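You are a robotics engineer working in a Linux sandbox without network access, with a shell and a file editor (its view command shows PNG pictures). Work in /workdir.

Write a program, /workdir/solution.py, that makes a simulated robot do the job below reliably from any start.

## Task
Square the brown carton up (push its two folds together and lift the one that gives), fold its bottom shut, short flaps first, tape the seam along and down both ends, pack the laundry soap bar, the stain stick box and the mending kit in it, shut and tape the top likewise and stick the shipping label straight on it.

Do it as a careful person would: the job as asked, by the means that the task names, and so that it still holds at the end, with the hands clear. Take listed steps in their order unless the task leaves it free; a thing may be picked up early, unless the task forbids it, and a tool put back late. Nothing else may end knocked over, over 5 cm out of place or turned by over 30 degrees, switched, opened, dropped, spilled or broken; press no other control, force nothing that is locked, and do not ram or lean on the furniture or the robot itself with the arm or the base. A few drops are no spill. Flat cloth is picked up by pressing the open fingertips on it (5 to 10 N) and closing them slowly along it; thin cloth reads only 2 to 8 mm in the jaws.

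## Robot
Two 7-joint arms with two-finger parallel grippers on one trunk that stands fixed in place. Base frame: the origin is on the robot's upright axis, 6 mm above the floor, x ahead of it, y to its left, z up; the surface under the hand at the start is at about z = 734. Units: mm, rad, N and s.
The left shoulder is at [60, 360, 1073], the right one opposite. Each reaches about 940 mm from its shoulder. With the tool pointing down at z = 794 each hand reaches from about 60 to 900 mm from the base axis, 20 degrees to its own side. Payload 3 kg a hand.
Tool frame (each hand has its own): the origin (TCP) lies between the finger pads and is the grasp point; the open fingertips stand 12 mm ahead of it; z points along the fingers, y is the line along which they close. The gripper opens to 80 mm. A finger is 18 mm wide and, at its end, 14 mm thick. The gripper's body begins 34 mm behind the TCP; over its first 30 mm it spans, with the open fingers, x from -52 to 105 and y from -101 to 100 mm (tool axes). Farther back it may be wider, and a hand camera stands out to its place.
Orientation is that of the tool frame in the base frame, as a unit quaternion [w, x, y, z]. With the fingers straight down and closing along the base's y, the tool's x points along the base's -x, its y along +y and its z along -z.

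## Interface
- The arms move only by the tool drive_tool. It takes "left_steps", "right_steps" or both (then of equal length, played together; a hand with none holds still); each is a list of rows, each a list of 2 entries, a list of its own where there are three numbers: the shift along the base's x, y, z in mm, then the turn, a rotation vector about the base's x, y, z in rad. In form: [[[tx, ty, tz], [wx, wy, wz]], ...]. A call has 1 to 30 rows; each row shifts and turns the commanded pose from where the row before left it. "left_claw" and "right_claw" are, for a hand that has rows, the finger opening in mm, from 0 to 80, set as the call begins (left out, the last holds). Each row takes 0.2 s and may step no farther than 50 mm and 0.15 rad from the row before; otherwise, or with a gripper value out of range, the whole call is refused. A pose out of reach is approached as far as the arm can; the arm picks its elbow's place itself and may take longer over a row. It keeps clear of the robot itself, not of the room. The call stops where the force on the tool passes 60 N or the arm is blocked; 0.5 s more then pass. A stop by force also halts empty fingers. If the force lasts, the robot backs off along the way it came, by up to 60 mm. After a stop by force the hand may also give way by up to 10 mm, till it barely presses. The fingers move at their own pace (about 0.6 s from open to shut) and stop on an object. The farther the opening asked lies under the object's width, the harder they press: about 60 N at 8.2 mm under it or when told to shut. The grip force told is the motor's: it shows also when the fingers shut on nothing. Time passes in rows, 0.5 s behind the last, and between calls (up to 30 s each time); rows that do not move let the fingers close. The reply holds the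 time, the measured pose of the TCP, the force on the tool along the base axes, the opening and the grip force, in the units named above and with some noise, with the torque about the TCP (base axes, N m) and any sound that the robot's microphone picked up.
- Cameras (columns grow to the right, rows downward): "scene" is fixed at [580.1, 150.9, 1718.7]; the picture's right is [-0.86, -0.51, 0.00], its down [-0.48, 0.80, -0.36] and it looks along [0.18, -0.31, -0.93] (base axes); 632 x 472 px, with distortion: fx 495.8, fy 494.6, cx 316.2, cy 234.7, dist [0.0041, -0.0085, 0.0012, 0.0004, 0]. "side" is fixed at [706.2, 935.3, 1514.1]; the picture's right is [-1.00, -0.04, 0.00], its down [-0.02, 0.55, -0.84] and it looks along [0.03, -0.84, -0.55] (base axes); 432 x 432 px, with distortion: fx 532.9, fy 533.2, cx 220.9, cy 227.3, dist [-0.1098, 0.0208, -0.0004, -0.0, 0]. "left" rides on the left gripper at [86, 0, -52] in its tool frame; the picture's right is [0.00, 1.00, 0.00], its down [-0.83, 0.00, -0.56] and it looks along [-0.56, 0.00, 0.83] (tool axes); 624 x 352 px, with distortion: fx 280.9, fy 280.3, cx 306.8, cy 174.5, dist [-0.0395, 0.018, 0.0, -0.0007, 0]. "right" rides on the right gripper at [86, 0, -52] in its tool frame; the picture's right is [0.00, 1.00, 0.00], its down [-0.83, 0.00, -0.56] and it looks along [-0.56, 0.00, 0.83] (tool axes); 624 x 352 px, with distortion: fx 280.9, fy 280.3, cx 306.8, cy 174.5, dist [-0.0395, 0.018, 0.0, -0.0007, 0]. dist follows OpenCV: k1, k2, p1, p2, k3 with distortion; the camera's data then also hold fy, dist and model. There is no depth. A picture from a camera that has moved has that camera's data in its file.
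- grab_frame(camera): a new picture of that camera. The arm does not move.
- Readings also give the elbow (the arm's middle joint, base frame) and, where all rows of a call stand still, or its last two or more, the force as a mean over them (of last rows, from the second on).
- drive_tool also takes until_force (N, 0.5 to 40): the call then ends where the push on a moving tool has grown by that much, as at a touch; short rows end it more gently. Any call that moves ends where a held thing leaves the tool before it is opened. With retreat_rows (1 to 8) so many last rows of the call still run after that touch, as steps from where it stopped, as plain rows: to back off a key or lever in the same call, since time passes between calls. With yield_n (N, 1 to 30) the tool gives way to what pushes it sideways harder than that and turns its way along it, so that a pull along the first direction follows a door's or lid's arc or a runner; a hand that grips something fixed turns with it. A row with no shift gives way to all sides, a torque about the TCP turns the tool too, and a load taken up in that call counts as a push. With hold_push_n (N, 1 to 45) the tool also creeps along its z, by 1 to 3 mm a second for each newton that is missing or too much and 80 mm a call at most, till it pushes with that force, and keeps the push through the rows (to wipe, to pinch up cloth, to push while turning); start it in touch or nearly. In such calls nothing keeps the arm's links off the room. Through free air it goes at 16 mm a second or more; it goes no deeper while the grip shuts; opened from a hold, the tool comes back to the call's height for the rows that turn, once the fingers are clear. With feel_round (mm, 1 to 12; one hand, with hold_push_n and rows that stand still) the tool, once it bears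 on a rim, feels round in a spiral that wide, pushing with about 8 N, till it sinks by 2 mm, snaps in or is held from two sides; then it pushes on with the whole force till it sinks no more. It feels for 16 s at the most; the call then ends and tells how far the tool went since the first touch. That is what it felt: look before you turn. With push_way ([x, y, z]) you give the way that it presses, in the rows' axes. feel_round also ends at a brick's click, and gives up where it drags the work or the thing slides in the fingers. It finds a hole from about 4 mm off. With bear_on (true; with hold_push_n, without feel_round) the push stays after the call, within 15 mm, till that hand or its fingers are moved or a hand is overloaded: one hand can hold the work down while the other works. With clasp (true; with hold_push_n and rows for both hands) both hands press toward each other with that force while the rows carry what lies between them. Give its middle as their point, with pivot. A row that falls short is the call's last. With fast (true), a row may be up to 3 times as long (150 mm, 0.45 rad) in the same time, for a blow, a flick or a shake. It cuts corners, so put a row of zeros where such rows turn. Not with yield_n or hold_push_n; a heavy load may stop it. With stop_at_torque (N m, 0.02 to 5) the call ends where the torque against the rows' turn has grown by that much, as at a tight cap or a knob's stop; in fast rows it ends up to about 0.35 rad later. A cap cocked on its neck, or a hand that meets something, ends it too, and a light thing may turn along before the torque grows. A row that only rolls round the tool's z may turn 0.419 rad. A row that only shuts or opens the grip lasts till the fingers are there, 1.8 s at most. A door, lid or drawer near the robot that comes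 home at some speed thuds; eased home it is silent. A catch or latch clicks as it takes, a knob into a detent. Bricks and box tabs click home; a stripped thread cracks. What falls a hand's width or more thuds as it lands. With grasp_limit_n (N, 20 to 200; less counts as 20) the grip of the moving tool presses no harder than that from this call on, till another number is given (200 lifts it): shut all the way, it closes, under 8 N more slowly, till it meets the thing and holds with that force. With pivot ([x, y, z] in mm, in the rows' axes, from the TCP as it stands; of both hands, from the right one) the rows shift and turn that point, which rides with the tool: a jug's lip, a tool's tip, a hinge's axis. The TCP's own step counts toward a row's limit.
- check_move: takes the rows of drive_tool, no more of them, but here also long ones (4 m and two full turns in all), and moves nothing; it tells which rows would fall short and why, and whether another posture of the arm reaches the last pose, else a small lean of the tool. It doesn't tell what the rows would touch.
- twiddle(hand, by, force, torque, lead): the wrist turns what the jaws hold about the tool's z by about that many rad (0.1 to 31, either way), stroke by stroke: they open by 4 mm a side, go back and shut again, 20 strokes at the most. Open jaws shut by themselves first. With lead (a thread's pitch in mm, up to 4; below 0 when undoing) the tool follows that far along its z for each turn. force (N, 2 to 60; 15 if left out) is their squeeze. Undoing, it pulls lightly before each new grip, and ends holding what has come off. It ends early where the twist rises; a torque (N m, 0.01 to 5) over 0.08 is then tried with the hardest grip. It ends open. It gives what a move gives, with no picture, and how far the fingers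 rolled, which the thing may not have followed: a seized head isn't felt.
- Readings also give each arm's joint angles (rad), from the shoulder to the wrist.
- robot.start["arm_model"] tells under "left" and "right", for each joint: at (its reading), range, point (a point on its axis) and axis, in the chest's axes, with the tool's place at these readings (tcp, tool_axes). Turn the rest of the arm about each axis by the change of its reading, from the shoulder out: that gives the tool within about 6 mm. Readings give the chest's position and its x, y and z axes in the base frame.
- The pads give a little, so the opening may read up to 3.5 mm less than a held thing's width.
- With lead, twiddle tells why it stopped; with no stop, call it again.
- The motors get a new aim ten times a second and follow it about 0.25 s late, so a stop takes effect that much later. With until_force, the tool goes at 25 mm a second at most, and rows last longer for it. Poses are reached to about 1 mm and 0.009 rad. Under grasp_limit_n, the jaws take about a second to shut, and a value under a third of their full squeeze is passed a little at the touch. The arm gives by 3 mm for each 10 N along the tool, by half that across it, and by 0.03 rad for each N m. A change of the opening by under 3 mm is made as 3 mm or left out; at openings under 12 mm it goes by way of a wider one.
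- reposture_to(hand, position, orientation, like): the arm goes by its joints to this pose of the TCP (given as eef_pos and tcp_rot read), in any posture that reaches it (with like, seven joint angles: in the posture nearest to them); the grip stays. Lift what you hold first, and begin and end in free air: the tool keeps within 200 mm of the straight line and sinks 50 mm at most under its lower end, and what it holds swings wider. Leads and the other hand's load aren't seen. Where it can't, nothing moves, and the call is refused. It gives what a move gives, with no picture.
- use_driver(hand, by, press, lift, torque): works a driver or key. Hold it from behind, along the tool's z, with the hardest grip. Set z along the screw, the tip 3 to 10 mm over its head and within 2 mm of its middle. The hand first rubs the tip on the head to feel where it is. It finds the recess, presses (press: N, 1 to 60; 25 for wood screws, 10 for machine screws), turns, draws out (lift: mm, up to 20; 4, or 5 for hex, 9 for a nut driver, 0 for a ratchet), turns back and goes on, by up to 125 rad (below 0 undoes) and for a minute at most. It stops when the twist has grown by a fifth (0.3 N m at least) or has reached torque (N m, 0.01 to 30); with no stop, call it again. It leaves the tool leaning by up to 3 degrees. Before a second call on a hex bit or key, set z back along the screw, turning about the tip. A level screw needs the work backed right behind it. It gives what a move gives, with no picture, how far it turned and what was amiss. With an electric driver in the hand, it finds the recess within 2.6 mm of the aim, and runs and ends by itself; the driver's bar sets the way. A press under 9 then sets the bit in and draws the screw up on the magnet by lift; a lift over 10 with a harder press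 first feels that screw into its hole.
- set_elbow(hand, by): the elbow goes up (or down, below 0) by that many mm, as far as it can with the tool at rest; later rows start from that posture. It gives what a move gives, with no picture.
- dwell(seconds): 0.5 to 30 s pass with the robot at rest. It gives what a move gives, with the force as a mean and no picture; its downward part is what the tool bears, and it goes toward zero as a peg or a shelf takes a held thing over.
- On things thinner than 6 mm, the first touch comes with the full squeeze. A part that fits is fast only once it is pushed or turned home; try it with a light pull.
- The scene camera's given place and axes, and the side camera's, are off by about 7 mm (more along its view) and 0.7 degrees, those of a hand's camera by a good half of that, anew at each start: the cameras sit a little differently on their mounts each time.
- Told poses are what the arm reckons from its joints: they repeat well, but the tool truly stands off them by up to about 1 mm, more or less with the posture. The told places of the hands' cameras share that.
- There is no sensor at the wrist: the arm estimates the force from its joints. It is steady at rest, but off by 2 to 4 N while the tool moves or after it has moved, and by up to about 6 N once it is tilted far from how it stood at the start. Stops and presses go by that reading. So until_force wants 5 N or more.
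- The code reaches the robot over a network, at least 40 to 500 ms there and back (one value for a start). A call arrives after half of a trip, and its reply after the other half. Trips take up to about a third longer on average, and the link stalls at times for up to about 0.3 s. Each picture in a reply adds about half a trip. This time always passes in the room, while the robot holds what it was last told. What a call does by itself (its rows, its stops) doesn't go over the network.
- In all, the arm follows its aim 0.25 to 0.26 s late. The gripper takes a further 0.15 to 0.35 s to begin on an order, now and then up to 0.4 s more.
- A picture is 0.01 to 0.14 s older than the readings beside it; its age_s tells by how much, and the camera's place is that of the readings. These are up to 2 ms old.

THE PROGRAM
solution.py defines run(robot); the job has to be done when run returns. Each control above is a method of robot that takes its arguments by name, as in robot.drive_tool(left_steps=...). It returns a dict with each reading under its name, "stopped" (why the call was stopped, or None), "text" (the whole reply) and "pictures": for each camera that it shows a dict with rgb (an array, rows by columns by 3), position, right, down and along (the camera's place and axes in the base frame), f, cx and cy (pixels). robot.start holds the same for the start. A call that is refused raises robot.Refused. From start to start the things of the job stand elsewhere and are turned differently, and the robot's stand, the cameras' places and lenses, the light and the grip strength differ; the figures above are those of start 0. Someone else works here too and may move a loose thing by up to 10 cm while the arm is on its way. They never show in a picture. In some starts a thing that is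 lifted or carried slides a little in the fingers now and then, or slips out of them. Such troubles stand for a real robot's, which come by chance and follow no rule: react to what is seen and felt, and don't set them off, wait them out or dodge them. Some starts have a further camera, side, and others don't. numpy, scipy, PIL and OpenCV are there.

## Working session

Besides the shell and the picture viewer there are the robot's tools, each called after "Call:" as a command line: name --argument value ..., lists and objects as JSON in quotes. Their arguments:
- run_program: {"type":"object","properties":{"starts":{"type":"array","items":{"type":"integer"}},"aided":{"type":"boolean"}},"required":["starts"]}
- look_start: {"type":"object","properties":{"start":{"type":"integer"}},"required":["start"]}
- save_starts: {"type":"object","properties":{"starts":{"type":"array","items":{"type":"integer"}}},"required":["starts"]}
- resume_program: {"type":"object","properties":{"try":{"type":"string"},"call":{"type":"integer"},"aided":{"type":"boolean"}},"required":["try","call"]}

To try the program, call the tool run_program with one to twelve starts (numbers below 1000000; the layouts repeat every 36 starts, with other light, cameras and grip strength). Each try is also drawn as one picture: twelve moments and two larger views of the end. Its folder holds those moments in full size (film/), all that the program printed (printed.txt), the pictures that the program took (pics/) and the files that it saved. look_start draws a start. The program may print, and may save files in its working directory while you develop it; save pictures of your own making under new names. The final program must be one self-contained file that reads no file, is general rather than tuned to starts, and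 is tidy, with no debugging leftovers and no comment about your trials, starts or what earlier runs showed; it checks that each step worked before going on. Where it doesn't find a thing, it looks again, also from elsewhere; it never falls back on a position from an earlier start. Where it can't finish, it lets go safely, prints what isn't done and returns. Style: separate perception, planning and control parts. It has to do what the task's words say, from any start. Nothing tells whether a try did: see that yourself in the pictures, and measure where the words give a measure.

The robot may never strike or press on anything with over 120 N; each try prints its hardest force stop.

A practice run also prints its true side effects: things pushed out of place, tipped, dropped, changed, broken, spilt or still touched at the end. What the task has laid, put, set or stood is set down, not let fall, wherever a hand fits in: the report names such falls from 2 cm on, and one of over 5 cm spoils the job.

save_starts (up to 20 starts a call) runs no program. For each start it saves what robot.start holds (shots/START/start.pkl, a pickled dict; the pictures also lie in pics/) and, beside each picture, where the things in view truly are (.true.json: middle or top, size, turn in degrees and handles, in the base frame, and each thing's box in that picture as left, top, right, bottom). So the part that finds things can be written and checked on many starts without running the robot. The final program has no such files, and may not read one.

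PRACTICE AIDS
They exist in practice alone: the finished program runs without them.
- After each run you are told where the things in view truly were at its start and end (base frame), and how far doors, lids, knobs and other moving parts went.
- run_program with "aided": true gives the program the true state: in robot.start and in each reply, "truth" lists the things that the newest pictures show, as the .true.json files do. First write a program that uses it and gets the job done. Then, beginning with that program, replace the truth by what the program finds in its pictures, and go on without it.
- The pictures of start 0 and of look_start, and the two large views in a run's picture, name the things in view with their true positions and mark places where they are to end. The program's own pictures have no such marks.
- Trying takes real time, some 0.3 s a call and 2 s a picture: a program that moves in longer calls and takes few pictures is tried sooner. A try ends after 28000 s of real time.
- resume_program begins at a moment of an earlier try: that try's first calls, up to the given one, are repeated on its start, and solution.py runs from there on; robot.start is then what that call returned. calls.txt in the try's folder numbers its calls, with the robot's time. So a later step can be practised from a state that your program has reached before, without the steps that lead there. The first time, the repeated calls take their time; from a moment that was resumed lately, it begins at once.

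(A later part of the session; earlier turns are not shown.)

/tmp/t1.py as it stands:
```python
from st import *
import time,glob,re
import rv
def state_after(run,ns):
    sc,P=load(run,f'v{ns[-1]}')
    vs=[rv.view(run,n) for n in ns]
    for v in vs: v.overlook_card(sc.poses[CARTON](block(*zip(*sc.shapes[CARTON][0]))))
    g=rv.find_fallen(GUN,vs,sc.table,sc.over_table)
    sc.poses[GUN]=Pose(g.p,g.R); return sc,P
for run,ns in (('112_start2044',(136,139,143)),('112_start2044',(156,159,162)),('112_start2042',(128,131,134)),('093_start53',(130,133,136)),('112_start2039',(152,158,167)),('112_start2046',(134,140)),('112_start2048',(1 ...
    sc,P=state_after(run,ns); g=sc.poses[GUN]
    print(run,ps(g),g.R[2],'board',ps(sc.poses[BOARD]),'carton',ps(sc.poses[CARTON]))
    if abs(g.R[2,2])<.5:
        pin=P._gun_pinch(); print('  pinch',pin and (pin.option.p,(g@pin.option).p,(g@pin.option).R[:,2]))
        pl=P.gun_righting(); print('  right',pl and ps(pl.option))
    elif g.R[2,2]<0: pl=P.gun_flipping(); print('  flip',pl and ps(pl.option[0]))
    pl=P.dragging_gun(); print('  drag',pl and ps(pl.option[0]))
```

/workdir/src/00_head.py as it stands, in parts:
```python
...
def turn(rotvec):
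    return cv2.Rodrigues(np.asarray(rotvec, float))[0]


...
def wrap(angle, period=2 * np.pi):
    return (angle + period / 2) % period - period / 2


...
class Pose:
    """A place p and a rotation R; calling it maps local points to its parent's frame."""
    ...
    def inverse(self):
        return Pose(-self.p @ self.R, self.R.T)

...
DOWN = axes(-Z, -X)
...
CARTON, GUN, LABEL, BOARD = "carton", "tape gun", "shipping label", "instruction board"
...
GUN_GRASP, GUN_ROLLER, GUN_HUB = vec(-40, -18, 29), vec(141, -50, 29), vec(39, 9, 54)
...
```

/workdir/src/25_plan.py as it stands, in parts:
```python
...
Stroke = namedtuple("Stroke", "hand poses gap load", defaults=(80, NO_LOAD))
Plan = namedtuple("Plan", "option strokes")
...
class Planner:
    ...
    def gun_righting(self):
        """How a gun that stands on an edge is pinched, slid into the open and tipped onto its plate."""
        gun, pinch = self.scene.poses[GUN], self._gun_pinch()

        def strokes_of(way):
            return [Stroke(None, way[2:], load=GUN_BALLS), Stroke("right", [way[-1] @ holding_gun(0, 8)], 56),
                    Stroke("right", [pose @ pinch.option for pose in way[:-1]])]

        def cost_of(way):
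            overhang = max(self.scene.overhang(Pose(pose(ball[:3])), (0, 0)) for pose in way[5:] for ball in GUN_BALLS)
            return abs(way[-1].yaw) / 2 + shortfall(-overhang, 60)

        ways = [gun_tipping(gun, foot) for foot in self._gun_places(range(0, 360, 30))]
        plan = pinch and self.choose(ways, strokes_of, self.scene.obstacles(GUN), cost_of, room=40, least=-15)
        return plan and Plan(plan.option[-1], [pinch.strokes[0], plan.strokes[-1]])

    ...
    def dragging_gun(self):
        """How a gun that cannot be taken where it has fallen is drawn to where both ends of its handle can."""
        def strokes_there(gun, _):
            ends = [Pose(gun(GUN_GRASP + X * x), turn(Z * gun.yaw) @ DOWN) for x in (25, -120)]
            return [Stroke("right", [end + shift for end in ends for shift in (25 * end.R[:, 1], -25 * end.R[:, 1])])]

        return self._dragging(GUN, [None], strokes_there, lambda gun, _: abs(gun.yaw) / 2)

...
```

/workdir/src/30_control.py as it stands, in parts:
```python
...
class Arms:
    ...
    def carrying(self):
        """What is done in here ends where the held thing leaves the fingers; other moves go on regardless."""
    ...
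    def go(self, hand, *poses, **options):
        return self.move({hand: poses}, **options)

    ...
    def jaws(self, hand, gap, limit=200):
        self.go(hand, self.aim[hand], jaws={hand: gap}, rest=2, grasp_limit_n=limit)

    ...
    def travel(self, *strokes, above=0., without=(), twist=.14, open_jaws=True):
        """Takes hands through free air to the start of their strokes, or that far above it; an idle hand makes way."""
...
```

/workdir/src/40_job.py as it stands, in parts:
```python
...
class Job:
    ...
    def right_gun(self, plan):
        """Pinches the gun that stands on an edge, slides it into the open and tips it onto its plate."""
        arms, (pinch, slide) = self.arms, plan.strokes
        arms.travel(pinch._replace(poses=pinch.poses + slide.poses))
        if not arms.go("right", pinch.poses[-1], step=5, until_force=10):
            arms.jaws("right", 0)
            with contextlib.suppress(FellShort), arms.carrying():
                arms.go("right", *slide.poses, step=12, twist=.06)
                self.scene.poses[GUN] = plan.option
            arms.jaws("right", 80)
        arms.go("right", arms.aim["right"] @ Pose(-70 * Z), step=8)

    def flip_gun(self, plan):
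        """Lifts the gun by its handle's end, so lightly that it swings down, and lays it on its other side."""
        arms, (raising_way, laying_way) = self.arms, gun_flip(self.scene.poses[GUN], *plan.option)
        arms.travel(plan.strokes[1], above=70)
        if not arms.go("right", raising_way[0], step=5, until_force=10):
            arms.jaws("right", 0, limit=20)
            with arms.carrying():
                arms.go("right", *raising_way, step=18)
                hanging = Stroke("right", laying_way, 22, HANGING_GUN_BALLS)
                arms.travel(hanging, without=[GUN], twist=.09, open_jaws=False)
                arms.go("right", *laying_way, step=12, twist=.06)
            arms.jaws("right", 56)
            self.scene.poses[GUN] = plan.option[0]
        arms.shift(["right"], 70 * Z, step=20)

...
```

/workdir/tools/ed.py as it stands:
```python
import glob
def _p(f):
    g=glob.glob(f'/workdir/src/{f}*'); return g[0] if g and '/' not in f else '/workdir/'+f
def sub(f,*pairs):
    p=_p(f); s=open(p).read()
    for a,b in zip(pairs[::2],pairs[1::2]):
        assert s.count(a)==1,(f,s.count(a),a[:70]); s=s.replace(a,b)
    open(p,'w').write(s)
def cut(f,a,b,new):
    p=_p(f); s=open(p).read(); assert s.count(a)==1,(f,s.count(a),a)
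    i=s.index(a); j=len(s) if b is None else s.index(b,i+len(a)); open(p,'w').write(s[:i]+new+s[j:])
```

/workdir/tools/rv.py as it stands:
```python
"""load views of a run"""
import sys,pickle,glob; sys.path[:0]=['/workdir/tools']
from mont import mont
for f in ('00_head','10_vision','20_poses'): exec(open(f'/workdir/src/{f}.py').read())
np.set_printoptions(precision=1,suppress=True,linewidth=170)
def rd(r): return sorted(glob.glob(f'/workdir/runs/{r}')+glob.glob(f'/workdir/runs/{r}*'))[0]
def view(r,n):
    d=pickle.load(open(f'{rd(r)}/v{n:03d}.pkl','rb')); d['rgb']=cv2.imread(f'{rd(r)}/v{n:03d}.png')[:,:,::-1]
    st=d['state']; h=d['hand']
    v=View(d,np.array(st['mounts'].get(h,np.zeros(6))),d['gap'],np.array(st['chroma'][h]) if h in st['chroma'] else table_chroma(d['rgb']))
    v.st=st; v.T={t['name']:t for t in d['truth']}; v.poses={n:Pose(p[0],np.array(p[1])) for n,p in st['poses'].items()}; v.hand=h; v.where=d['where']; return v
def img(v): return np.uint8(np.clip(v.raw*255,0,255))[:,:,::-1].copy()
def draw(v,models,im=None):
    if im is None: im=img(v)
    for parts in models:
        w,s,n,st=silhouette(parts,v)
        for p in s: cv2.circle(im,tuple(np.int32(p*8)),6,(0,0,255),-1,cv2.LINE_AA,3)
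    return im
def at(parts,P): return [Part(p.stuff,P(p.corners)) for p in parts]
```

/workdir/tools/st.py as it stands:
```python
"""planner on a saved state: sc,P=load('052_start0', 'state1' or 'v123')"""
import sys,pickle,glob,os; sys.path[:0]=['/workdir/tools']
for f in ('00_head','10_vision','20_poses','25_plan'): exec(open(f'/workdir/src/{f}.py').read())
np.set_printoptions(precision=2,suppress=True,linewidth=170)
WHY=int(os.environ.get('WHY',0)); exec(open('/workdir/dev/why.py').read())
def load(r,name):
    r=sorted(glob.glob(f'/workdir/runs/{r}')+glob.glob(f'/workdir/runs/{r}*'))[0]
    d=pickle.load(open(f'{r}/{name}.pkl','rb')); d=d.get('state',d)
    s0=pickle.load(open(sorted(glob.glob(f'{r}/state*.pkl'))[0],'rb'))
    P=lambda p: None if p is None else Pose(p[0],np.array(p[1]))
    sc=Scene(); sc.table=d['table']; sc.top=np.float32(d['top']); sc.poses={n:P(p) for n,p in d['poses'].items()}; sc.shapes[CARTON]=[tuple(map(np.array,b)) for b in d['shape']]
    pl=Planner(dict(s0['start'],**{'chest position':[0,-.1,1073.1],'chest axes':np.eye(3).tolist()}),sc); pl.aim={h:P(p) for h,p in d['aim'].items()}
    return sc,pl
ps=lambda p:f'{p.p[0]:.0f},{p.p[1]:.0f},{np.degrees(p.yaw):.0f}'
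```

Call:
run_program --starts '[2039,2042,2044,2046,2048,2040]' --aided true

```text
start 2039: the program ran to its end; ended at 409 s after 143 calls; force stops 0; side effects: none; picture: runs/113_start2039/film.png
truly, at the start (base frame, mm): brown carton middle [722.0, -29.0, 749.0], turned -89.0 degrees; laundry soap bar middle [685.0, 180.0, 764.0], turned 99.0 degrees; brown carton inside top [677.0, -30.0, 836.0], turned -89.0 degrees; stain stick box middle [727.0, 282.0, 765.0], turned 25.0 degrees; mending kit middle [770.0, 171.0, 761.0], turned -107.0 degrees; shipping label middle [902.0, 271.0, 822.0], turned -90.0 degrees; brown carton back bottom flap middle [631.0, -201.0, 759.0], turned to 0.0 degrees (shut 90.0, open 0.0); brown carton front bottom flap middle [628.0, -31.0, 749.0], turned to 0.0 degrees (shut 90.0, open 0.0); brown carton left bottom flap middle [631.0, 4.0, 756.0], turned to 0.0 degrees (shut 90.0, open 0.0); brown carton back wall middle [725.0, -199.0, 759.0], turned to 178.0 degrees (shut 90.0, open 0.0); brown carton left wall middle [721.0, 6.0, 756.0], turned to 2.0 degrees (shut 90.0, open 0.0); brown carton back top flap middle [819.0, -198.0, 759.0], turned to 0.0 degrees (shut 90.0, open 0.0); brown carton left top flap middle [811.0, 7.0, 756.0], turned to 0.0 degrees (shut 90.0, open 0.0); brown carton front top flap middle [816.0, -28.0, 749.0], turned to 0.0 degrees (shut 90.0, open 0.0)
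truly, at the end (base frame, mm): brown carton middle [685.0, -162.0, 884.0], turned -10.0 degrees; laundry soap bar middle [685.0, 180.0, 764.0], turned 99.0 degrees; brown carton inside top [700.0, -77.0, 928.0], turned -10.0 degrees; stain stick box middle [727.0, 282.0, 765.0], turned 25.0 degrees; mending kit middle [770.0, 171.0, 761.0], turned -107.0 degrees; shipping label middle [902.0, 271.0, 822.0], turned -90.0 degrees; brown carton front bottom flap middle [691.0, -128.0, 960.0], turned to 53.4 degrees (shut 90.0, open 0.0); brown carton right bottom flap middle [781.0, -90.0, 930.0], turned to 90.4 degrees (shut 90.0, open 0.0); brown carton back bottom flap middle [716.0, -27.0, 960.0], turned to 53.4 degrees (shut 90.0, open 0.0); brown carton front top flap middle [685.0, -162.0, 790.0], turned to 0.2 degrees (shut 90.0, open 0.0); blue tape gun middle [1064.0, -416.0, 775.0], turned -160.0 degrees; brown carton left bottom flap middle [626.0, -65.0, 929.0], turned to 92.6 degrees (shut 90.0, open 0.0); brown carton back wall middle [722.0, 7.0, 884.0], turned to 92.3 degrees (shut 90.0, open 0.0); brown carton left wall middle [583.0, -56.0, 884.0], turned to 87.7 degrees (shut 90.0, open 0.0)
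truly, parts that move: brown carton back bottom flap turns from 90 (shut) to 0 (open) degrees: 0 at the start, -0.1 to 90.3 on the way, 53.4 at the end; brown carton front bottom flap turns from 90 (shut) to 0 (open) degrees: 0 at the start, -0.1 to 90.3 on the way, 53.4 at the end; brown carton left bottom flap turns from 90 (shut) to 0 (open) degrees: 0 at the start, 0 to 154.1 on the way, 92.6 at the end; brown carton back wall turns from 90 (shut) to 0 (open) degrees: 178 at the start, 45 to 178 on the way, 92.3 at the end; brown carton left wall turns from 90 (shut) to 0 (open) degrees: 2 at the start, 2 to 135 on the way, 87.7 at the end; brown carton back top flap turns from 90 (shut) to 0 (open) degrees: 0 at the start, -0.7 to 0.2 on the way, 0.1 at the end; brown carton left top flap turns from 90 (shut) to 0 (open) degrees: 0 at the start, 0 to 0 on the way, -0 at the end; brown carton front top flap turns from 90 (shut) to 0 (open) degrees: 0 at the start, 0 to 1 on the way, 0.2 at the end
FAILED step 5 call 143: Failure no way was found to shift the tape gun sim 408s real 419s

start 2042: the program ran to its end; ended at 691 s after 236 calls; force stops 0; side effects: none; picture: runs/113_start2042/film.png
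truly, at the start (base frame, mm): brown carton middle [672.0, -69.0, 745.0], turned -99.0 degrees; laundry soap bar middle [589.0, 138.0, 760.0], turned -122.0 degrees; brown carton inside top [628.0, -62.0, 832.0], turned -99.0 degrees; stain stick box middle [619.0, 234.0, 761.0], turned -3.0 degrees; mending kit middle [777.0, 165.0, 757.0], turned -111.0 degrees; shipping label middle [870.0, 146.0, 818.0], turned -96.0 degrees; brown carton back wall middle [646.0, -237.0, 755.0], turned to 178.0 degrees (shut 90.0, open 0.0); brown carton back bottom flap middle [553.0, -223.0, 755.0], turned to 0.0 degrees (shut 90.0, open 0.0); brown carton back top flap middle [738.0, -251.0, 755.0], turned to 0.0 degrees (shut 90.0, open 0.0); brown carton front bottom flap middle [579.0, -55.0, 745.0], turned to 0.0 degrees (shut 90.0, open 0.0); blue tape gun middle [727.0, -460.0, 772.0], turned 2.0 degrees; brown carton left wall middle [677.0, -34.0, 752.0], turned to 2.0 degrees (shut 90.0, open 0.0); brown carton left bottom flap middle [588.0, -21.0, 752.0], turned to 0.0 degrees (shut 90.0, open 0.0); brown carton front top flap middle [764.0, -84.0, 745.0], turned to 0.0 degrees (shut 90.0, open 0.0); brown carton left top flap middle [766.0, -48.0, 752.0], turned to 0.0 degrees (shut 90.0, open 0.0)
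truly, at the end (base frame, mm): brown carton middle [676.0, -133.0, 880.0], turned -10.0 degrees; laundry soap bar middle [589.0, 138.0, 760.0], turned -122.0 degrees; brown carton inside top [691.0, -48.0, 924.0], turned -10.0 degrees; stain stick box middle [619.0, 234.0, 761.0], turned -3.0 degrees; mending kit middle [777.0, 165.0, 757.0], turned -111.0 degrees; shipping label middle [870.0, 146.0, 818.0], turned -96.0 degrees; brown carton right bottom flap middle [772.0, -61.0, 925.0], turned to 91.4 degrees (shut 90.0, open 0.0); brown carton back bottom flap middle [705.0, -6.0, 930.0], turned to 90.3 degrees (shut 90.0, open 0.0); brown carton right wall middle [814.0, -70.0, 880.0], turned to 87.8 degrees (shut 90.0, open 0.0); brown carton front bottom flap middle [683.0, -91.0, 930.0], turned to 90.2 degrees (shut 90.0, open 0.0); brown carton back wall middle [713.0, 36.0, 880.0], turned to 92.2 degrees (shut 90.0, open 0.0); brown carton left bottom flap middle [617.0, -36.0, 926.0], turned to 90.8 degrees (shut 90.0, open 0.0); brown carton right top flap middle [814.0, -70.0, 790.0], turned to 0.0 degrees (shut 90.0, open 0.0); brown carton left wall middle [574.0, -27.0, 880.0], turned to 87.8 degrees (shut 90.0, open 0.0); brown carton back top flap middle [713.0, 35.0, 786.0], turned to 1.2 degrees (shut 90.0, open 0.0); brown carton front top flap middle [676.0, -133.0, 786.0], turned to 1.3 degrees (shut 90.0, open 0.0)
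truly, parts that move: brown carton back wall turns from 90 (shut) to 0 (open) degrees: 178 at the start, 45 to 178 on the way, 92.2 at the end; brown carton back bottom flap turns from 90 (shut) to 0 (open) degrees: 0 at the start, -0.1 to 90.3 on the way, 90.3 at the end; brown carton back top flap turns from 90 (shut) to 0 (open) degrees: 0 at the start, 0 to 1.8 on the way, 1.2 at the end; brown carton front bottom flap turns from 90 (shut) to 0 (open) degrees: 0 at the start, 0 to 90.3 on the way, 90.2 at the end; brown carton left wall turns from 90 (shut) to 0 (open) degrees: 2 at the start, 2 to 135 on the way, 87.8 at the end; brown carton left bottom flap turns from 90 (shut) to 0 (open) degrees: 0 at the start, 0 to 151.3 on the way, 90.8 at the end; brown carton front top flap turns from 90 (shut) to 0 (open) degrees: 0 at the start, 0 to 2.4 on the way, 1.3 at the end; brown carton left top flap turns from 90 (shut) to 0 (open) degrees: 0 at the start, 0 to 0 on the way, -0 at the end
ALL DONE sim 690s real 736s

start 2044: the program ran to its end; ended at 504 s after 203 calls; force stops 0; side effects: none; picture: runs/113_start2044/film.png
truly, at the start (base frame, mm): brown carton middle [724.0, -103.0, 747.0], turned -95.0 degrees; laundry soap bar middle [517.0, 73.0, 762.0], turned 4.0 degrees; brown carton inside top [679.0, -99.0, 834.0], turned -95.0 degrees; stain stick box middle [634.0, 93.0, 763.0], turned -5.0 degrees; mending kit middle [662.0, 188.0, 759.0], turned 94.0 degrees; shipping label middle [800.0, 126.0, 821.0], turned -101.0 degrees; brown carton back bottom flap middle [615.0, -263.0, 757.0], turned to 0.0 degrees (shut 90.0, open 0.0); brown carton back wall middle [708.0, -272.0, 757.0], turned to 178.0 degrees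 (shut 90.0, open 0.0); brown carton front bottom flap middle [630.0, -94.0, 747.0], turned to 0.0 degrees (shut 90.0, open 0.0); brown carton left bottom flap middle [637.0, -60.0, 754.0], turned to 0.0 degrees (shut 90.0, open 0.0); brown carton left wall middle [727.0, -68.0, 754.0], turned to 2.0 degrees (shut 90.0, open 0.0); brown carton back top flap middle [802.0, -281.0, 757.0], turned to 0.0 degrees (shut 90.0, open 0.0); brown carton front top flap middle [817.0, -111.0, 747.0], turned to 0.0 degrees (shut 90.0, open 0.0); brown carton left top flap middle [817.0, -76.0, 754.0], turned to 0.0 degrees (shut 90.0, open 0.0); label feeder middle [826.0, 121.0, 783.0], turned -101.0 degrees; blue tape gun middle [691.0, -555.0, 774.0], turned -8.0 degrees
truly, at the end (base frame, mm): brown carton middle [617.0, -161.0, 882.0], turned -10.0 degrees; laundry soap bar middle [517.0, 73.0, 762.0], turned 4.0 degrees; brown carton inside top [633.0, -75.0, 927.0], turned -10.0 degrees; stain stick box middle [634.0, 93.0, 763.0], turned -5.0 degrees; mending kit middle [662.0, 188.0, 759.0], turned 94.0 degrees; shipping label middle [800.0, 126.0, 821.0], turned -101.0 degrees; blue tape gun middle [629.0, -472.0, 774.0], turned 73.0 degrees; brown carton front top flap middle [618.0, -160.0, 788.0], turned to 0.4 degrees (shut 90.0, open 0.0); brown carton front bottom flap middle [624.0, -127.0, 958.0], turned to 53.4 degrees (shut 90.0, open 0.0); brown carton right bottom flap middle [714.0, -89.0, 928.0], turned to 90.9 degrees (shut 90.0, open 0.0); brown carton left bottom flap middle [559.0, -63.0, 927.0], turned to 92.1 degrees (shut 90.0, open 0.0); brown carton back bottom flap middle [649.0, -25.0, 958.0], turned to 53.4 degrees (shut 90.0, open 0.0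); brown carton left wall middle [517.0, -54.0, 882.0], turned to 87.7 degrees (shut 90.0, open 0.0); brown carton left top flap middle [517.0, -54.0, 792.0], turned to -0.0 degrees (shut 90.0, open 0.0); brown carton back wall middle [655.0, 9.0, 882.0], turned to 92.3 degrees (shut 90.0, open 0.0); brown carton back top flap middle [655.0, 8.0, 788.0], turned to 0.6 degrees (shut 90.0, open 0.0)
truly, parts that move: brown carton back bottom flap turns from 90 (shut) to 0 (open) degrees: 0 at the start, -0.7 to 90.3 on the way, 53.4 at the end; brown carton back wall turns from 90 (shut) to 0 (open) degrees: 178 at the start, 45 to 178 on the way, 92.3 at the end; brown carton front bottom flap turns from 90 (shut) to 0 (open) degrees: 0 at the start, -0.2 to 90.3 on the way, 53.4 at the end; brown carton left bottom flap turns from 90 (shut) to 0 (open) degrees: 0 at the start, 0 to 153.6 on the way, 92.1 at the end; brown carton left wall turns from 90 (shut) to 0 (open) degrees: 2 at the start, 2 to 135 on the way, 87.7 at the end; brown carton back top flap turns from 90 (shut) to 0 (open) degrees: 0 at the start, -0.5 to 0.6 on the way, 0.6 at the end; brown carton front top flap turns from 90 (shut) to 0 (open) degrees: 0 at the start, 0 to 1.6 on the way, 0.4 at the end; brown carton left top flap turns from 90 (shut) to 0 (open) degrees: 0 at the start, 0 to 0 on the way, -0 at the end
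FAILED step 5 call 203: FellShort a hand fell short of its goal sim 504s real 499s

start 2046: the program ran to its end; ended at 422 s after 141 calls; force stops 0; side effects: none; picture: runs/113_start2046/film.png
truly, at the start (base frame, mm): brown carton middle [711.0, -152.0, 733.0], turned -92.0 degrees; laundry soap bar middle [844.0, 24.0, 748.0], turned -6.0 degrees; brown carton inside top [667.0, -150.0, 820.0], turned -92.0 degrees; stain stick box middle [646.0, 148.0, 749.0], turned -60.0 degrees; mending kit middle [747.0, 41.0, 745.0], turned -99.0 degrees; shipping label middle [923.0, 127.0, 806.0], turned -78.0 degrees; brown carton back bottom flap middle [613.0, -319.0, 743.0], turned to 0.0 degrees (shut 90.0, open 0.0); brown carton right bottom flap middle [616.0, -354.0, 736.0], turned to -0.0 degrees (shut 90.0, open 0.0); brown carton front bottom flap middle [618.0, -149.0, 733.0], turned to 0.0 degrees (shut 90.0, open 0.0); brown carton left bottom flap middle [622.0, -114.0, 740.0], turned to 0.0 degrees (shut 90.0, open 0.0); brown carton back wall middle [707.0, -321.0, 743.0], turned to 178.0 degrees (shut 90.0, open 0.0); brown carton right wall middle [706.0, -357.0, 736.0], turned to 2.0 degrees (shut 90.0, open 0.0); brown carton left wall middle [712.0, -117.0, 740.0], turned to 2.0 degrees (shut 90.0, open 0.0); brown carton back top flap middle [801.0, -324.0, 743.0], turned to 0.0 degrees (shut 90.0, open 0.0); brown carton right top flap middle [796.0, -359.0, 736.0], turned to -0.0 degrees (shut 90.0, open 0.0)
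truly, at the end (base frame, mm): brown carton middle [687.0, -196.0, 868.0], turned -16.0 degrees; laundry soap bar middle [844.0, 24.0, 748.0], turned -6.0 degrees; brown carton inside top [710.0, -113.0, 912.0], turned -16.0 degrees; stain stick box middle [646.0, 148.0, 749.0], turned -60.0 degrees; mending kit middle [747.0, 41.0, 745.0], turned -99.0 degrees; shipping label middle [923.0, 127.0, 806.0], turned -78.0 degrees; brown carton right bottom flap middle [790.0, -133.0, 914.0], turned to 90.5 degrees (shut 90.0, open 0.0); brown carton front bottom flap middle [696.0, -163.0, 944.0], turned to 53.4 degrees (shut 90.0, open 0.0); brown carton right wall middle [831.0, -146.0, 868.0], turned to 87.7 degrees (shut 90.0, open 0.0); brown carton back bottom flap middle [731.0, -64.0, 944.0], turned to 53.4 degrees (shut 90.0, open 0.0); brown carton right top flap middle [831.0, -147.0, 778.0], turned to -0.5 degrees (shut 90.0, open 0.0); blue tape gun middle [1052.0, -384.0, 780.0], turned 106.0 degrees; brown carton left bottom flap middle [637.0, -94.0, 914.0], turned to 90.6 degrees (shut 90.0, open 0.0); brown carton front top flap middle [687.0, -196.0, 774.0], turned to 0.9 degrees (shut 90.0, open 0.0); brown carton back wall middle [740.0, -31.0, 868.0], turned to 92.3 degrees (shut 90.0, open 0.0); brown carton left wall middle [596.0, -81.0, 868.0], turned to 87.7 degrees (shut 90.0, open 0.0)
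truly, parts that move: brown carton back bottom flap turns from 90 (shut) to 0 (open) degrees: 0 at the start, -0.1 to 90.3 on the way, 53.4 at the end; brown carton right bottom flap turns from 90 (shut) to 0 (open) degrees: -0 at the start, -0 to 150.6 on the way, 90.5 at the end; brown carton front bottom flap turns from 90 (shut) to 0 (open) degrees: 0 at the start, 0 to 90.3 on the way, 53.4 at the end; brown carton left bottom flap turns from 90 (shut) to 0 (open) degrees: 0 at the start, 0 to 150.8 on the way, 90.6 at the end; brown carton back wall turns from 90 (shut) to 0 (open) degrees: 178 at the start, 45 to 178 on the way, 92.3 at the end; brown carton right wall turns from 90 (shut) to 0 (open) degrees: 2 at the start, 2 to 135 on the way, 87.7 at the end; brown carton left wall turns from 90 (shut) to 0 (open) degrees: 2 at the start, 2 to 135 on the way, 87.7 at the end; brown carton back top flap turns from 90 (shut) to 0 (open) degrees: 0 at the start, 0 to 1.7 on the way, 1.7 at the end
FAILED step 5 call 141: Failure no way was found to shift the tape gun sim 421s real 423s

start 2048: the program ran to its end; ended at 401 s after 151 calls; force stops 0; side effects: none; picture: runs/113_start2048/film.png
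truly, at the start (base frame, mm): brown carton middle [676.0, -125.0, 743.0], turned -88.0 degrees; laundry soap bar middle [586.0, 95.0, 758.0], turned 59.0 degrees; brown carton inside top [632.0, -127.0, 830.0], turned -88.0 degrees; stain stick box middle [613.0, 233.0, 759.0], turned 38.0 degrees; mending kit middle [719.0, 127.0, 755.0], turned -109.0 degrees; shipping label middle [872.0, 177.0, 816.0], turned -120.0 degrees; brown carton back wall middle [683.0, -295.0, 753.0], turned to 178.0 degrees (shut 90.0, open 0.0); brown carton back bottom flap middle [589.0, -298.0, 753.0], turned to 0.0 degrees (shut 90.0, open 0.0); brown carton front bottom flap middle [582.0, -128.0, 743.0], turned to 0.0 degrees (shut 90.0, open 0.0); brown carton left wall middle [675.0, -90.0, 750.0], turned to 2.0 degrees (shut 90.0, open 0.0); brown carton back top flap middle [776.0, -291.0, 753.0], turned to 0.0 degrees (shut 90.0, open 0.0); brown carton left bottom flap middle [585.0, -93.0, 750.0], turned to 0.0 degrees (shut 90.0, open 0.0); brown carton front top flap middle [770.0, -121.0, 743.0], turned to 0.0 degrees (shut 90.0, open 0.0); brown carton left top flap middle [765.0, -86.0, 750.0], turned to 0.0 degrees (shut 90.0, open 0.0); label feeder middle [895.0, 163.0, 779.0], turned -120.0 degrees; blue tape gun middle [728.0, -505.0, 770.0], turned 8.0 degrees
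truly, at the end (base frame, mm): brown carton middle [601.0, -174.0, 878.0], turned -29.0 degrees; laundry soap bar middle [586.0, 95.0, 758.0], turned 59.0 degrees; brown carton inside top [643.0, -98.0, 922.0], turned -29.0 degrees; stain stick box middle [613.0, 233.0, 759.0], turned 38.0 degrees; mending kit middle [719.0, 127.0, 755.0], turned -109.0 degrees; shipping label middle [872.0, 177.0, 816.0], turned -120.0 degrees; brown carton right bottom flap middle [715.0, -136.0, 924.0], turned to 90.5 degrees (shut 90.0, open 0.0); brown carton right wall middle [752.0, -158.0, 878.0], turned to 87.7 degrees (shut 90.0, open 0.0); brown carton back bottom flap middle [673.0, -55.0, 954.0], turned to 53.4 degrees (shut 90.0, open 0.0); brown carton front bottom flap middle [618.0, -144.0, 954.0], turned to 53.3 degrees (shut 90.0, open 0.0); brown carton back wall middle [690.0, -25.0, 878.0], turned to 92.3 degrees (shut 90.0, open 0.0); blue tape gun middle [915.0, -241.0, 791.0], turned -162.0 degrees; brown carton left bottom flap middle [576.0, -63.0, 923.0], turned to 91.5 degrees (shut 90.0, open 0.0); brown carton front top flap middle [601.0, -174.0, 784.0], turned to 0.5 degrees (shut 90.0, open 0.0); brown carton back top flap middle [690.0, -26.0, 784.0], turned to 1.2 degrees (shut 90.0, open 0.0); brown carton left wall middle [539.0, -41.0, 878.0], turned to 87.7 degrees (shut 90.0, open 0.0)
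truly, parts that move: brown carton back wall turns from 90 (shut) to 0 (open) degrees: 178 at the start, 45 to 178 on the way, 92.3 at the end; brown carton back bottom flap turns from 90 (shut) to 0 (open) degrees: 0 at the start, 0 to 90.3 on the way, 53.4 at the end; brown carton front bottom flap turns from 90 (shut) to 0 (open) degrees: 0 at the start, 0 to 90.3 on the way, 53.3 at the end; brown carton left wall turns from 90 (shut) to 0 (open) degrees: 2 at the start, 2 to 135 on the way, 87.7 at the end; brown carton back top flap turns from 90 (shut) to 0 (open) degrees: 0 at the start, 0 to 1.5 on the way, 1.2 at the end; brown carton left bottom flap turns from 90 (shut) to 0 (open) degrees: 0 at the start, 0 to 152.6 on the way, 91.5 at the end; brown carton front top flap turns from 90 (shut) to 0 (open) degrees: 0 at the start, 0 to 1.6 on the way, 0.5 at the end; brown carton left top flap turns from 90 (shut) to 0 (open) degrees: 0 at the start, 0 to 0 on the way, -0 at the end
FAILED step 5 call 151: Failure no way was found to shift the tape gun sim 400s real 402s

start 2040: the program ran to its end; ended at 746 s after 265 calls; force stops 0; side effects: none; picture: runs/113_start2040/film.png
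truly, at the start (base frame, mm): brown carton middle [571.0, -205.0, 744.0], turned -93.0 degrees; laundry soap bar middle [557.0, -5.0, 759.0], turned -17.0 degrees; brown carton inside top [527.0, -202.0, 831.0], turned -93.0 degrees; stain stick box middle [544.0, 100.0, 760.0], turned 17.0 degrees; mending kit middle [665.0, 39.0, 756.0], turned -92.0 degrees; shipping label middle [750.0, 14.0, 817.0], turned -87.0 degrees; brown carton front bottom flap middle [477.0, -199.0, 744.0], turned to 0.0 degrees (shut 90.0, open 0.0); brown carton left bottom flap middle [483.0, -164.0, 751.0], turned to 0.0 degrees (shut 90.0, open 0.0); brown carton back bottom flap middle [468.0, -369.0, 754.0], turned to 0.0 degrees (shut 90.0, open 0.0); brown carton left wall middle [573.0, -170.0, 751.0], turned to 2.0 degrees (shut 90.0, open 0.0); brown carton back wall middle [561.0, -374.0, 754.0], turned to 178.0 degrees (shut 90.0, open 0.0); brown carton right bottom flap middle [469.0, -404.0, 747.0], turned to -0.0 degrees (shut 90.0, open 0.0); brown carton front top flap middle [665.0, -210.0, 744.0], turned to 0.0 degrees (shut 90.0, open 0.0); brown carton left top flap middle [663.0, -175.0, 751.0], turned to 0.0 degrees (shut 90.0, open 0.0); brown carton back top flap middle [655.0, -380.0, 754.0], turned to 0.0 degrees (shut 90.0, open 0.0); label feeder middle [776.0, 15.0, 780.0], turned -87.0 degrees
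truly, at the end (base frame, mm): brown carton middle [557.0, -186.0, 879.0], turned -169.0 degrees; laundry soap bar middle [557.0, -5.0, 759.0], turned -17.0 degrees; brown carton inside top [575.0, -271.0, 923.0], turned -169.0 degrees; stain stick box middle [544.0, 100.0, 760.0], turned 17.0 degrees; mending kit middle [665.0, 39.0, 756.0], turned -92.0 degrees; shipping label middle [750.0, 14.0, 817.0], turned -87.0 degrees; brown carton left bottom flap middle [648.0, -254.0, 924.0], turned to 91.4 degrees (shut 90.0, open 0.0); brown carton left wall middle [691.0, -248.0, 879.0], turned to 87.8 degrees (shut 90.0, open 0.0); brown carton front bottom flap middle [566.0, -228.0, 929.0], turned to 90.2 degrees (shut 90.0, open 0.0); brown carton back bottom flap middle [577.0, -315.0, 929.0], turned to 90.2 degrees (shut 90.0, open 0.0); brown carton back wall middle [585.0, -357.0, 879.0], turned to 92.2 degrees (shut 90.0, open 0.0); brown carton left top flap middle [691.0, -248.0, 789.0], turned to -0.0 degrees (shut 90.0, open 0.0); brown carton right bottom flap middle [495.0, -288.0, 925.0], turned to 91.1 degrees (shut 90.0, open 0.0); brown carton front top flap middle [557.0, -186.0, 785.0], turned to -0.3 degrees (shut 90.0, open 0.0); brown carton back top flap middle [585.0, -356.0, 785.0], turned to 0.9 degrees (shut 90.0, open 0.0); brown carton right wall middle [452.0, -296.0, 879.0], turned to 87.8 degrees (shut 90.0, open 0.0)
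truly, parts that move: brown carton front bottom flap turns from 90 (shut) to 0 (open) degrees: 0 at the start, 0 to 90.3 on the way, 90.2 at the end; brown carton left bottom flap turns from 90 (shut) to 0 (open) degrees: 0 at the start, 0 to 152.4 on the way, 91.4 at the end; brown carton back bottom flap turns from 90 (shut) to 0 (open) degrees: 0 at the start, -0.1 to 90.3 on the way, 90.2 at the end; brown carton left wall turns from 90 (shut) to 0 (open) degrees: 2 at the start, 2 to 135 on the way, 87.8 at the end; brown carton back wall turns from 90 (shut) to 0 (open) degrees: 178 at the start, 45 to 178 on the way, 92.2 at the end; brown carton right bottom flap turns from 90 (shut) to 0 (open) degrees: -0 at the start, -0 to 151.8 on the way, 91.1 at the end; brown carton front top flap turns from 90 (shut) to 0 (open) degrees: 0 at the start, -0.7 to 0.4 on the way, -0.3 at the end; brown carton left top flap turns from 90 (shut) to 0 (open) degrees: 0 at the start, 0 to 0 on the way, -0 at the end
ALL DONE sim 746s real 791s
```

```bash
cd /workdir && for s in 2044 2048 2042; do echo "== $s"; grep "DROP" -A400 runs/113_start$s/log.txt | grep -E "PIC|find_fallen|!!|gun_|_gun|stop" | sed -E 's/(soap|stick|kit|label|feede|leafl):[^ ]* //g; s/ bb=.*//' | cut -c1-150 | head -32; done; tail -12 runs/113_start2044/log.txt | cut -c1-330
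```

```text
== 2044
[135] snap<look PIC right carto:617,-161,882/-10/t90 tape:720,-232,832/167/t90
     find_fallen tape gun -> 721.3,-204.1,167.1 
[138] snap<look PIC right carto:617,-161,882/-10/t90 tape:720,-232,832/167/t90
[141] snap<look PIC right carto:617,-161,882/-10/t90 tape:720,-232,832/167/t90
     find_fallen tape gun -> 728.9,-205.4,167.0 3s
     gun_righting -> None 
     dragging_gun -> (705.6,-292.4,167.0 12) 
[154] snap<look PIC right carto:617,-161,882/-10/t90 tape:806,-246,795/170/t90
     find_fallen tape gun -> 811.3,-218.5,170.7 
[157] snap<look PIC right carto:617,-161,882/-10/t90 tape:806,-246,795/170/t90
[160] snap<look PIC right carto:617,-161,882/-10/t90 tape:806,-246,795/170/t90
     find_fallen tape gun -> 813.2,-217.4,170.1 3s
     gun_righting -> None 
     dragging_gun -> (683.2,-292.4,170.1 12) 
[174] snap<look PIC right carto:617,-161,882/-10/t90 tape:721,-327,795/170/t90
     find_fallen tape gun -> 727.5,-299.1,170.0 
[177] snap<look PIC right carto:617,-161,882/-10/t90 tape:721,-327,795/170/t90
[180] snap<look PIC right carto:617,-161,882/-10/t90 tape:721,-327,795/170/t90
     find_fallen tape gun -> 726.7,-299.7,170.7 3s
     gun_righting -> 632.7,-479.6,69.0 
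[182] 470s travel<right_gun  |r 610,-310,951 F-0,0,-1 g79.4 q0.1,0.2,-0.0,2.2,0.0,0.8,0.2
[183] 473s right_gun<lay_flat  |r 611,-310,890 F-1,-2,0 g79.4 q0.1,0.3,-0.0,2.2,0.0,0.7,0.2
[184] 475s jaws<right_gun  |r 611,-310,890 F-2,-2,0 g55.9/29.6 q0.1,0.3,-0.0,2.2,0.0,0.7,0.2
[185] 481s right_gun<lay_flat  |r 521,-396,894 F-2,-1,-4 g55.9/30.0 q0.0,0.1,-0.1,2.5,0.0,0.6,0.9
[186] 487s right_gun<lay_flat  |r 668,-367,871 F-0,1,-6 g55.9/29.5 q0.1,1.0,-0.1,1.0,0.1,1.9,1.5
[187] 489s jaws<right_gun  |r 668,-367,872 F0,2,-3 g79.9 q0.1,1.0,-0.1,1.0,0.1,1.9,1.5
[188] 491s right_gun<lay_flat  |r 694,-367,898 F0,-1,-2 g79.9 q0.0,1.3,-0.1,0.4,0.1,2.2,1.5 right hand out of reach, approached as far as the arm can:
[189] 492s right_gun<lay_flat  |r 694,-367,900 F1,2,-2 g79.9 q0.0,1.3,-0.1,0.5,0.1,2.2,1.5 right hand out of reach, approached as far as the arm can: 
[190] 492s right_gun<lay_flat  |r 694,-367,901 F1,1,-2 g79.9 q0.0,1.3,-0.1,0.5,0.1,2.2,1.5 right hand out of reach, approached as far as the arm can: 
[191] 493s right_gun<lay_flat  |r 694,-366,903 F0,1,-1 g79.9 q0.0,1.3,-0.1,0.5,0.1,2.2,1.5 right hand out of reach, approached as far as the arm can: 
[192] 494s right_gun<lay_flat  |r 694,-366,903 F0,1,-1 g79.9 q0.0,1.3,-0.1,0.5,0.1,2.2,1.5 right hand out of reach, approached as far as the arm can: 
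[193] 495s right_gun<lay_flat  |r 695,-367,902 F0,1,-2 g79.9 q0.0,1.3,-0.1,0.5,0.1,2.2,1.5 right hand out of reach, approached as far as the arm can: 
== 2048
[121] snap<look PIC right carto:668,-193,878/-15/t90 tape:909,-285,791/162/t90
     find_fallen tape gun -> 919.8,-256.9,162.4 
[124] snap<look PIC right carto:668,-193,878/-15/t90 tape:909,-285,791/162/t90
[127] snap<look PIC right carto:668,-193,878/-15/t90 tape:909,-285,791/162/t90
     find_fallen tape gun -> 919.5,-257.3,162.4 3s
     gun_righting -> None 
     dragging_gun -> (658.7,-327.2,122.3 12) 
[141] snap<look PIC right carto:601,-174,878/-29/t90 tape:915,-241,791/-162/t90
[145] snap<look PIC right carto:601,-174,878/-29/t90 tape:915,-241,791/-162/t90
     find_fallen tape gun -> 907.3,-212.9,-161.8 
[148] snap<look PIC right carto:601,-174,878/-29/t90 tape:915,-241,791/-162/t90
[151] snap<look PIC right carto:601,-174,878/-29/t90 tape:915,-241,791/-162/t90
     find_fallen tape gun -> 906.4,-212.0,-162.3 3s
     gun_righting -> None 
     dragging_gun -> None 
  !! Failure no way was found to shift the tape gun
  File "solution.py", line 2429, in free_gun
    self.drag(GUN, self.planner.dragging_gun())
== 2042
[123] snap<look PIC right carto:674,-132,880/-10/t90 tape:883,-280,771/-128/t176
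     find_fallen tape gun -> 883.6,-277.4,-129.3 
[126] snap<look PIC right carto:674,-132,880/-10/t90 tape:887,-283,771/-128/t174
[129] snap<look PIC right carto:674,-132,880/-10/t90 tape:889,-282,771/-129/t176
     find_fallen tape gun -> 887.6,-279.1,-129.7 4s
     gun_flipping -> None 
     dragging_gun -> (782.6,-461.0,-89.6 12) 
[143] snap<look PIC right carto:674,-132,880/-10/t90 tape:792,-458,772/-89/t180 fb=53 rb=91 rw=88
     find_fallen tape gun -> 791.3,-453.4,-90.1 
[147] snap<look PIC right carto:674,-132,880/-10/t90 tape:792,-458,772/-89/t180 
[150] snap<look PIC right carto:674,-132,880/-10/t90 tape:792,-458,772/-89/t180
     find_fallen tape gun -> 791.5,-454.1,-90.2 4s
     gun_flipping -> (720.0,-560.0,0.0 1 0) 
[152] 454s travel<flip_gun  |r 810,-318,844 F-1,0,0 g55.6 q-0.0,0.9,0.1,1.3,-0.1,1.0,-1.5
[153] 458s flip_gun<lay_flat  |r 811,-318,774 F0,-2,0 g55.6 q-0.0,1.0,0.1,1.2,-0.1,0.9,-1.5
[154] 461s jaws<flip_gun  |r 811,-318,774 F0,-2,-0 g22.1/19.6 q-0.0,1.0,0.1,1.2,-0.1,0.9,-1.5
[155] 467s flip_gun<lay_flat  |r 811,-490,1095 F0,1,-5 g22.1/20.1 q-0.2,0.8,0.1,0.8,-0.1,1.6,-1.7
[157] 474s travel<flip_gun  |r 875,-579,1095 F-1,-0,-4 g22.1/19.9 q-0.2,0.7,-0.0,1.3,0.4,0.5,-0.6
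[158] 481s flip_gun<lay_flat  |r 650,-578,930 F1,-0,2 g22.1/19.7 q-0.4,0.3,0.0,2.2,0.5,0.3,-0.8
[159] 485s flip_gun<lay_flat  |r 584,-578,777 F-1,1,5 g22.1/19.8 q-0.2,0.6,-0.1,2.2,0.3,0.4,-0.6
[160] 488s jaws<flip_gun  |r 584,-578,777 F0,-0,-0 g56.1 q-0.2,0.6,-0.1,2.2,0.3,0.4,-0.6
[161] 489s flip_gun<lay_flat  |r 584,-578,844 F1,-0,0 g56.1 q-0.2,0.4,-0.2,2.2,0.2,0.5,-0.5
[164] snap<look PIC right carto:674,-132,880/-10/t90 tape:731,-561,772/0 
     find_fallen tape gun -> 727.8,-560.3,-0.1 
[167] snap<look PIC right carto:674,-132,880/-10/t90 tape:731,-561,772/0 
[170] snap<look PIC right carto:674,-132,880/-10/t90 tape:731,-561,772/0 fb=53 lb=91 rb=91
     find_fallen tape gun -> 728.4,-560.2,-0.1 4s
[173] snap<look PIC left carto:674,-132,880/-10/t90
[174] snap<look PIC right carto:674,-132,880/-10/t90
[177] snap<look PIC right carto:674,-132,880/-10/t90
[180] snap<look PIC right carto:674,-132,880/-10/t90
[188] 557s travel<grip_gun  |r 690,-577,862 F-1,0,0 g56.1 q-0.2,0.6,-0.1,1.9,0.3,0.4,-0.6
  File "solution.py", line 1863, in move
    return all(left.values()) and self.move(left, step, twist, rest, tries=tries - 1, **options)
                                  ~~~~~~~~~^^^^^^^^^^^^^^^^^^^^^^^^^^^^^^^^^^^^^^^^^^^^^^^^^^^^^
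  File "solution.py", line 1863, in move
    return all(left.values()) and self.move(left, step, twist, rest, tries=tries - 1, **options)
                                  ~~~~~~~~~^^^^^^^^^^^^^^^^^^^^^^^^^^^^^^^^^^^^^^^^^^^^^^^^^^^^^
  [Previous line repeated 12 more times]
  File "solution.py", line 1861, in move
    raise FellShort("a hand fell short of its goal")
<run_path>.FellShort: a hand fell short of its goal

AIM {'left': (array([ 380.  ,  460.  , 1075.33]), array([-0.5 , -0.7 ,  0.18,  2.69,  0.12,  1.14, -0.41])), 'right': (array([ 694.1, -366.5,  907. ]), array([ 0.01,  1.26, -0.05,  0.46,  0.04,  2.21,  1.54]))}
```

```bash
cd /workdir && cat > /tmp/e1.py <<'E'
from ed import *
sub('25_plan','''        """How a gun that cannot be taken where it has fallen is drawn to where both ends of its handle can."""
        def strokes_there(gun, _):
            ends = [Pose(gun(GUN_GRASP + X * x), turn(Z * gun.yaw) @ DOWN) for x in (25, -120)]
''','''        """How a fallen gun is drawn to where all of its handle can be taken or, if it stands on an edge, its head."""
        def strokes_there(gun, _):
            span = (25, -120) if abs(gun.R[2, 2]) > .5 else (80, 180)
            ends = [Pose(gun(GUN_GRASP + X * x), turn(Z * wrap(gun.yaw, np.pi)) @ DOWN) for x in span]
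''',
'''                    Stroke("right", [pose @ pinch.option for pose in way[:-1]])]
''','''                    Stroke("right", [pose @ pinch.option for pose in way[:-1]]),
                    Stroke("right", [way[-2] @ pinch.option @ Pose(-45 * Z)])]
''',
'Plan(plan.option[-1], [pinch.strokes[0], plan.strokes[-1]])','Plan(plan.option[-1], pinch.strokes + plan.strokes[2:])')
cut('40_job','        arms, (pinch, slide) = self.arms','    def flip_gun','''        arms, (pinch, slide, leave) = self.arms, plan.strokes
        arms.travel(pinch._replace(poses=pinch.poses + slide.poses))
        if arms.go("right", pinch.poses[-1], step=5, until_force=10):
            return arms.go("right", pinch.poses[0], step=8)
        arms.jaws("right", 0)
        with contextlib.suppress(FellShort), arms.carrying():
            arms.go("right", *slide.poses, step=12, twist=.06)
            self.scene.poses[GUN] = plan.option
        arms.jaws("right", 80)
        with contextlib.suppress(FellShort):
            arms.go("right", arms.aim["right"] @ slide.poses[-1].inverse() @ leave.poses[0], step=8)

''')
sub('25_plan','wrap(gun.yaw, np.pi)','gun.yaw')
sub('40_job','''        arms, (pinch, slide, leave) = self.arms, plan.strokes
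        arms.travel(pinch._replace(poses=pinch.poses + slide.poses))
        if arms.go("right", pinch.poses[-1], step=5, until_force=10):
            return arms.go("right", pinch.poses[0], step=8)
        arms.jaws("right", 0)
        with contextlib.suppress(FellShort), arms.carrying():
            arms.go("right", *slide.poses, step=12, twist=.06)
            self.scene.poses[GUN] = plan.option
        arms.jaws("right", 80)
        with contextlib.suppress(FellShort):
            arms.go("right", arms.aim["right"] @ slide.poses[-1].inverse() @ leave.poses[0], step=8)
''','''        arms, (pinch, slide, _) = self.arms, plan.strokes
        arms.travel(pinch._replace(poses=pinch.poses + slide.poses))
        if not arms.go("right", pinch.poses[-1], step=5, until_force=10):
            arms.jaws("right", 0)
            with contextlib.suppress(FellShort), arms.carrying():
                arms.go("right", *slide.poses, step=12, twist=.06)
                self.scene.poses[GUN] = plan.option
            arms.jaws("right", 80)
        with contextlib.suppress(FellShort):
            arms.go("right", arms.aim["right"] @ Pose(-45 * Z), step=8)
''')
E
./py /tmp/e1.py;  awk 'length>120' src/*.py; sed -i "s/^for run,ns in .*/for run,ns in (('113_start2044',(135,138,141)),('113_start2044',(154,157,160)),('113_start2044',(174,177,180)),('113_start2048',(121,124,127)),('113_start2048',(145,148,151)),('112_start2044',(136,139,143)),('112_start2042',(128,131,134))):/" /tmp/t1.py; WHY=0 ./py /tmp/t1.py; grep "DROP" runs/11[23]_*/log.txt
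```

```text
113_start2044 729,-205,167 [-0.8 -0.6  0. ] board 966,-172,0 carton 639,-76,-11
  pinch None
  right None
  drag 698,-321,167
113_start2044 813,-217,170 [ 0.4 -0.9  0. ] board 966,-172,0 carton 639,-76,-11
  pinch None
  right None
  drag 728,-302,170
113_start2044 727,-300,171 [ 0.4 -0.9  0. ] board 966,-172,0 carton 639,-76,-11
  pinch (array([141., -50.,  29.]), array([ 609.8, -310. ,  890.3]), array([-0.,  0., -1.]))
  right 588,-600,69
  drag 748,-321,171
113_start2048 920,-257,162 [ 0.4 -0.9  0. ] board 997,-176,-6 carton 695,-110,-16
  pinch None
  right None
  drag None
113_start2048 906,-212,-162 [ 0.4 -0.9  0. ] board 997,-176,-6 carton 695,-110,-16
  pinch None
  right None
  drag 646,-282,-162
112_start2044 855,-196,-171 [ 0.4 -0.9  0. ] board 966,-172,0 carton 641,-80,-11
  pinch None
  right None
  drag 673,-301,-171
112_start2042 963,-207,164 [ 0.4 -0.9  0. ] board 1008,-76,-11 carton 691,-59,-11
  pinch (array([141., -50.,  29.]), array([ 845.8, -204.8,  888.2]), array([ 0.1, -0. , -1. ]))
  right 691,-570,99
  drag None
runs/112_start2039/log.txt:DROP 0.2996887806053583
runs/112_start2042/log.txt:DROP 0.24118474739733683
runs/112_start2044/log.txt:DROP 0.4918316334270433
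runs/112_start2046/log.txt:DROP 0.6597834076037319
runs/112_start2048/log.txt:DROP 0.7296615774616498
runs/112_start2049/log.txt:DROP 0.7980136693040449
runs/113_start2039/log.txt:DROP 0.4186940124679779
runs/113_start2040/log.txt:DROP 0.5631847719354559
runs/113_start2042/log.txt:DROP 0.4067779400677774
runs/113_start2044/log.txt:DROP 0.2389302343970639
runs/113_start2046/log.txt:DROP 0.776763242980411
runs/113_start2048/log.txt:DROP 0.33463087263421465
```

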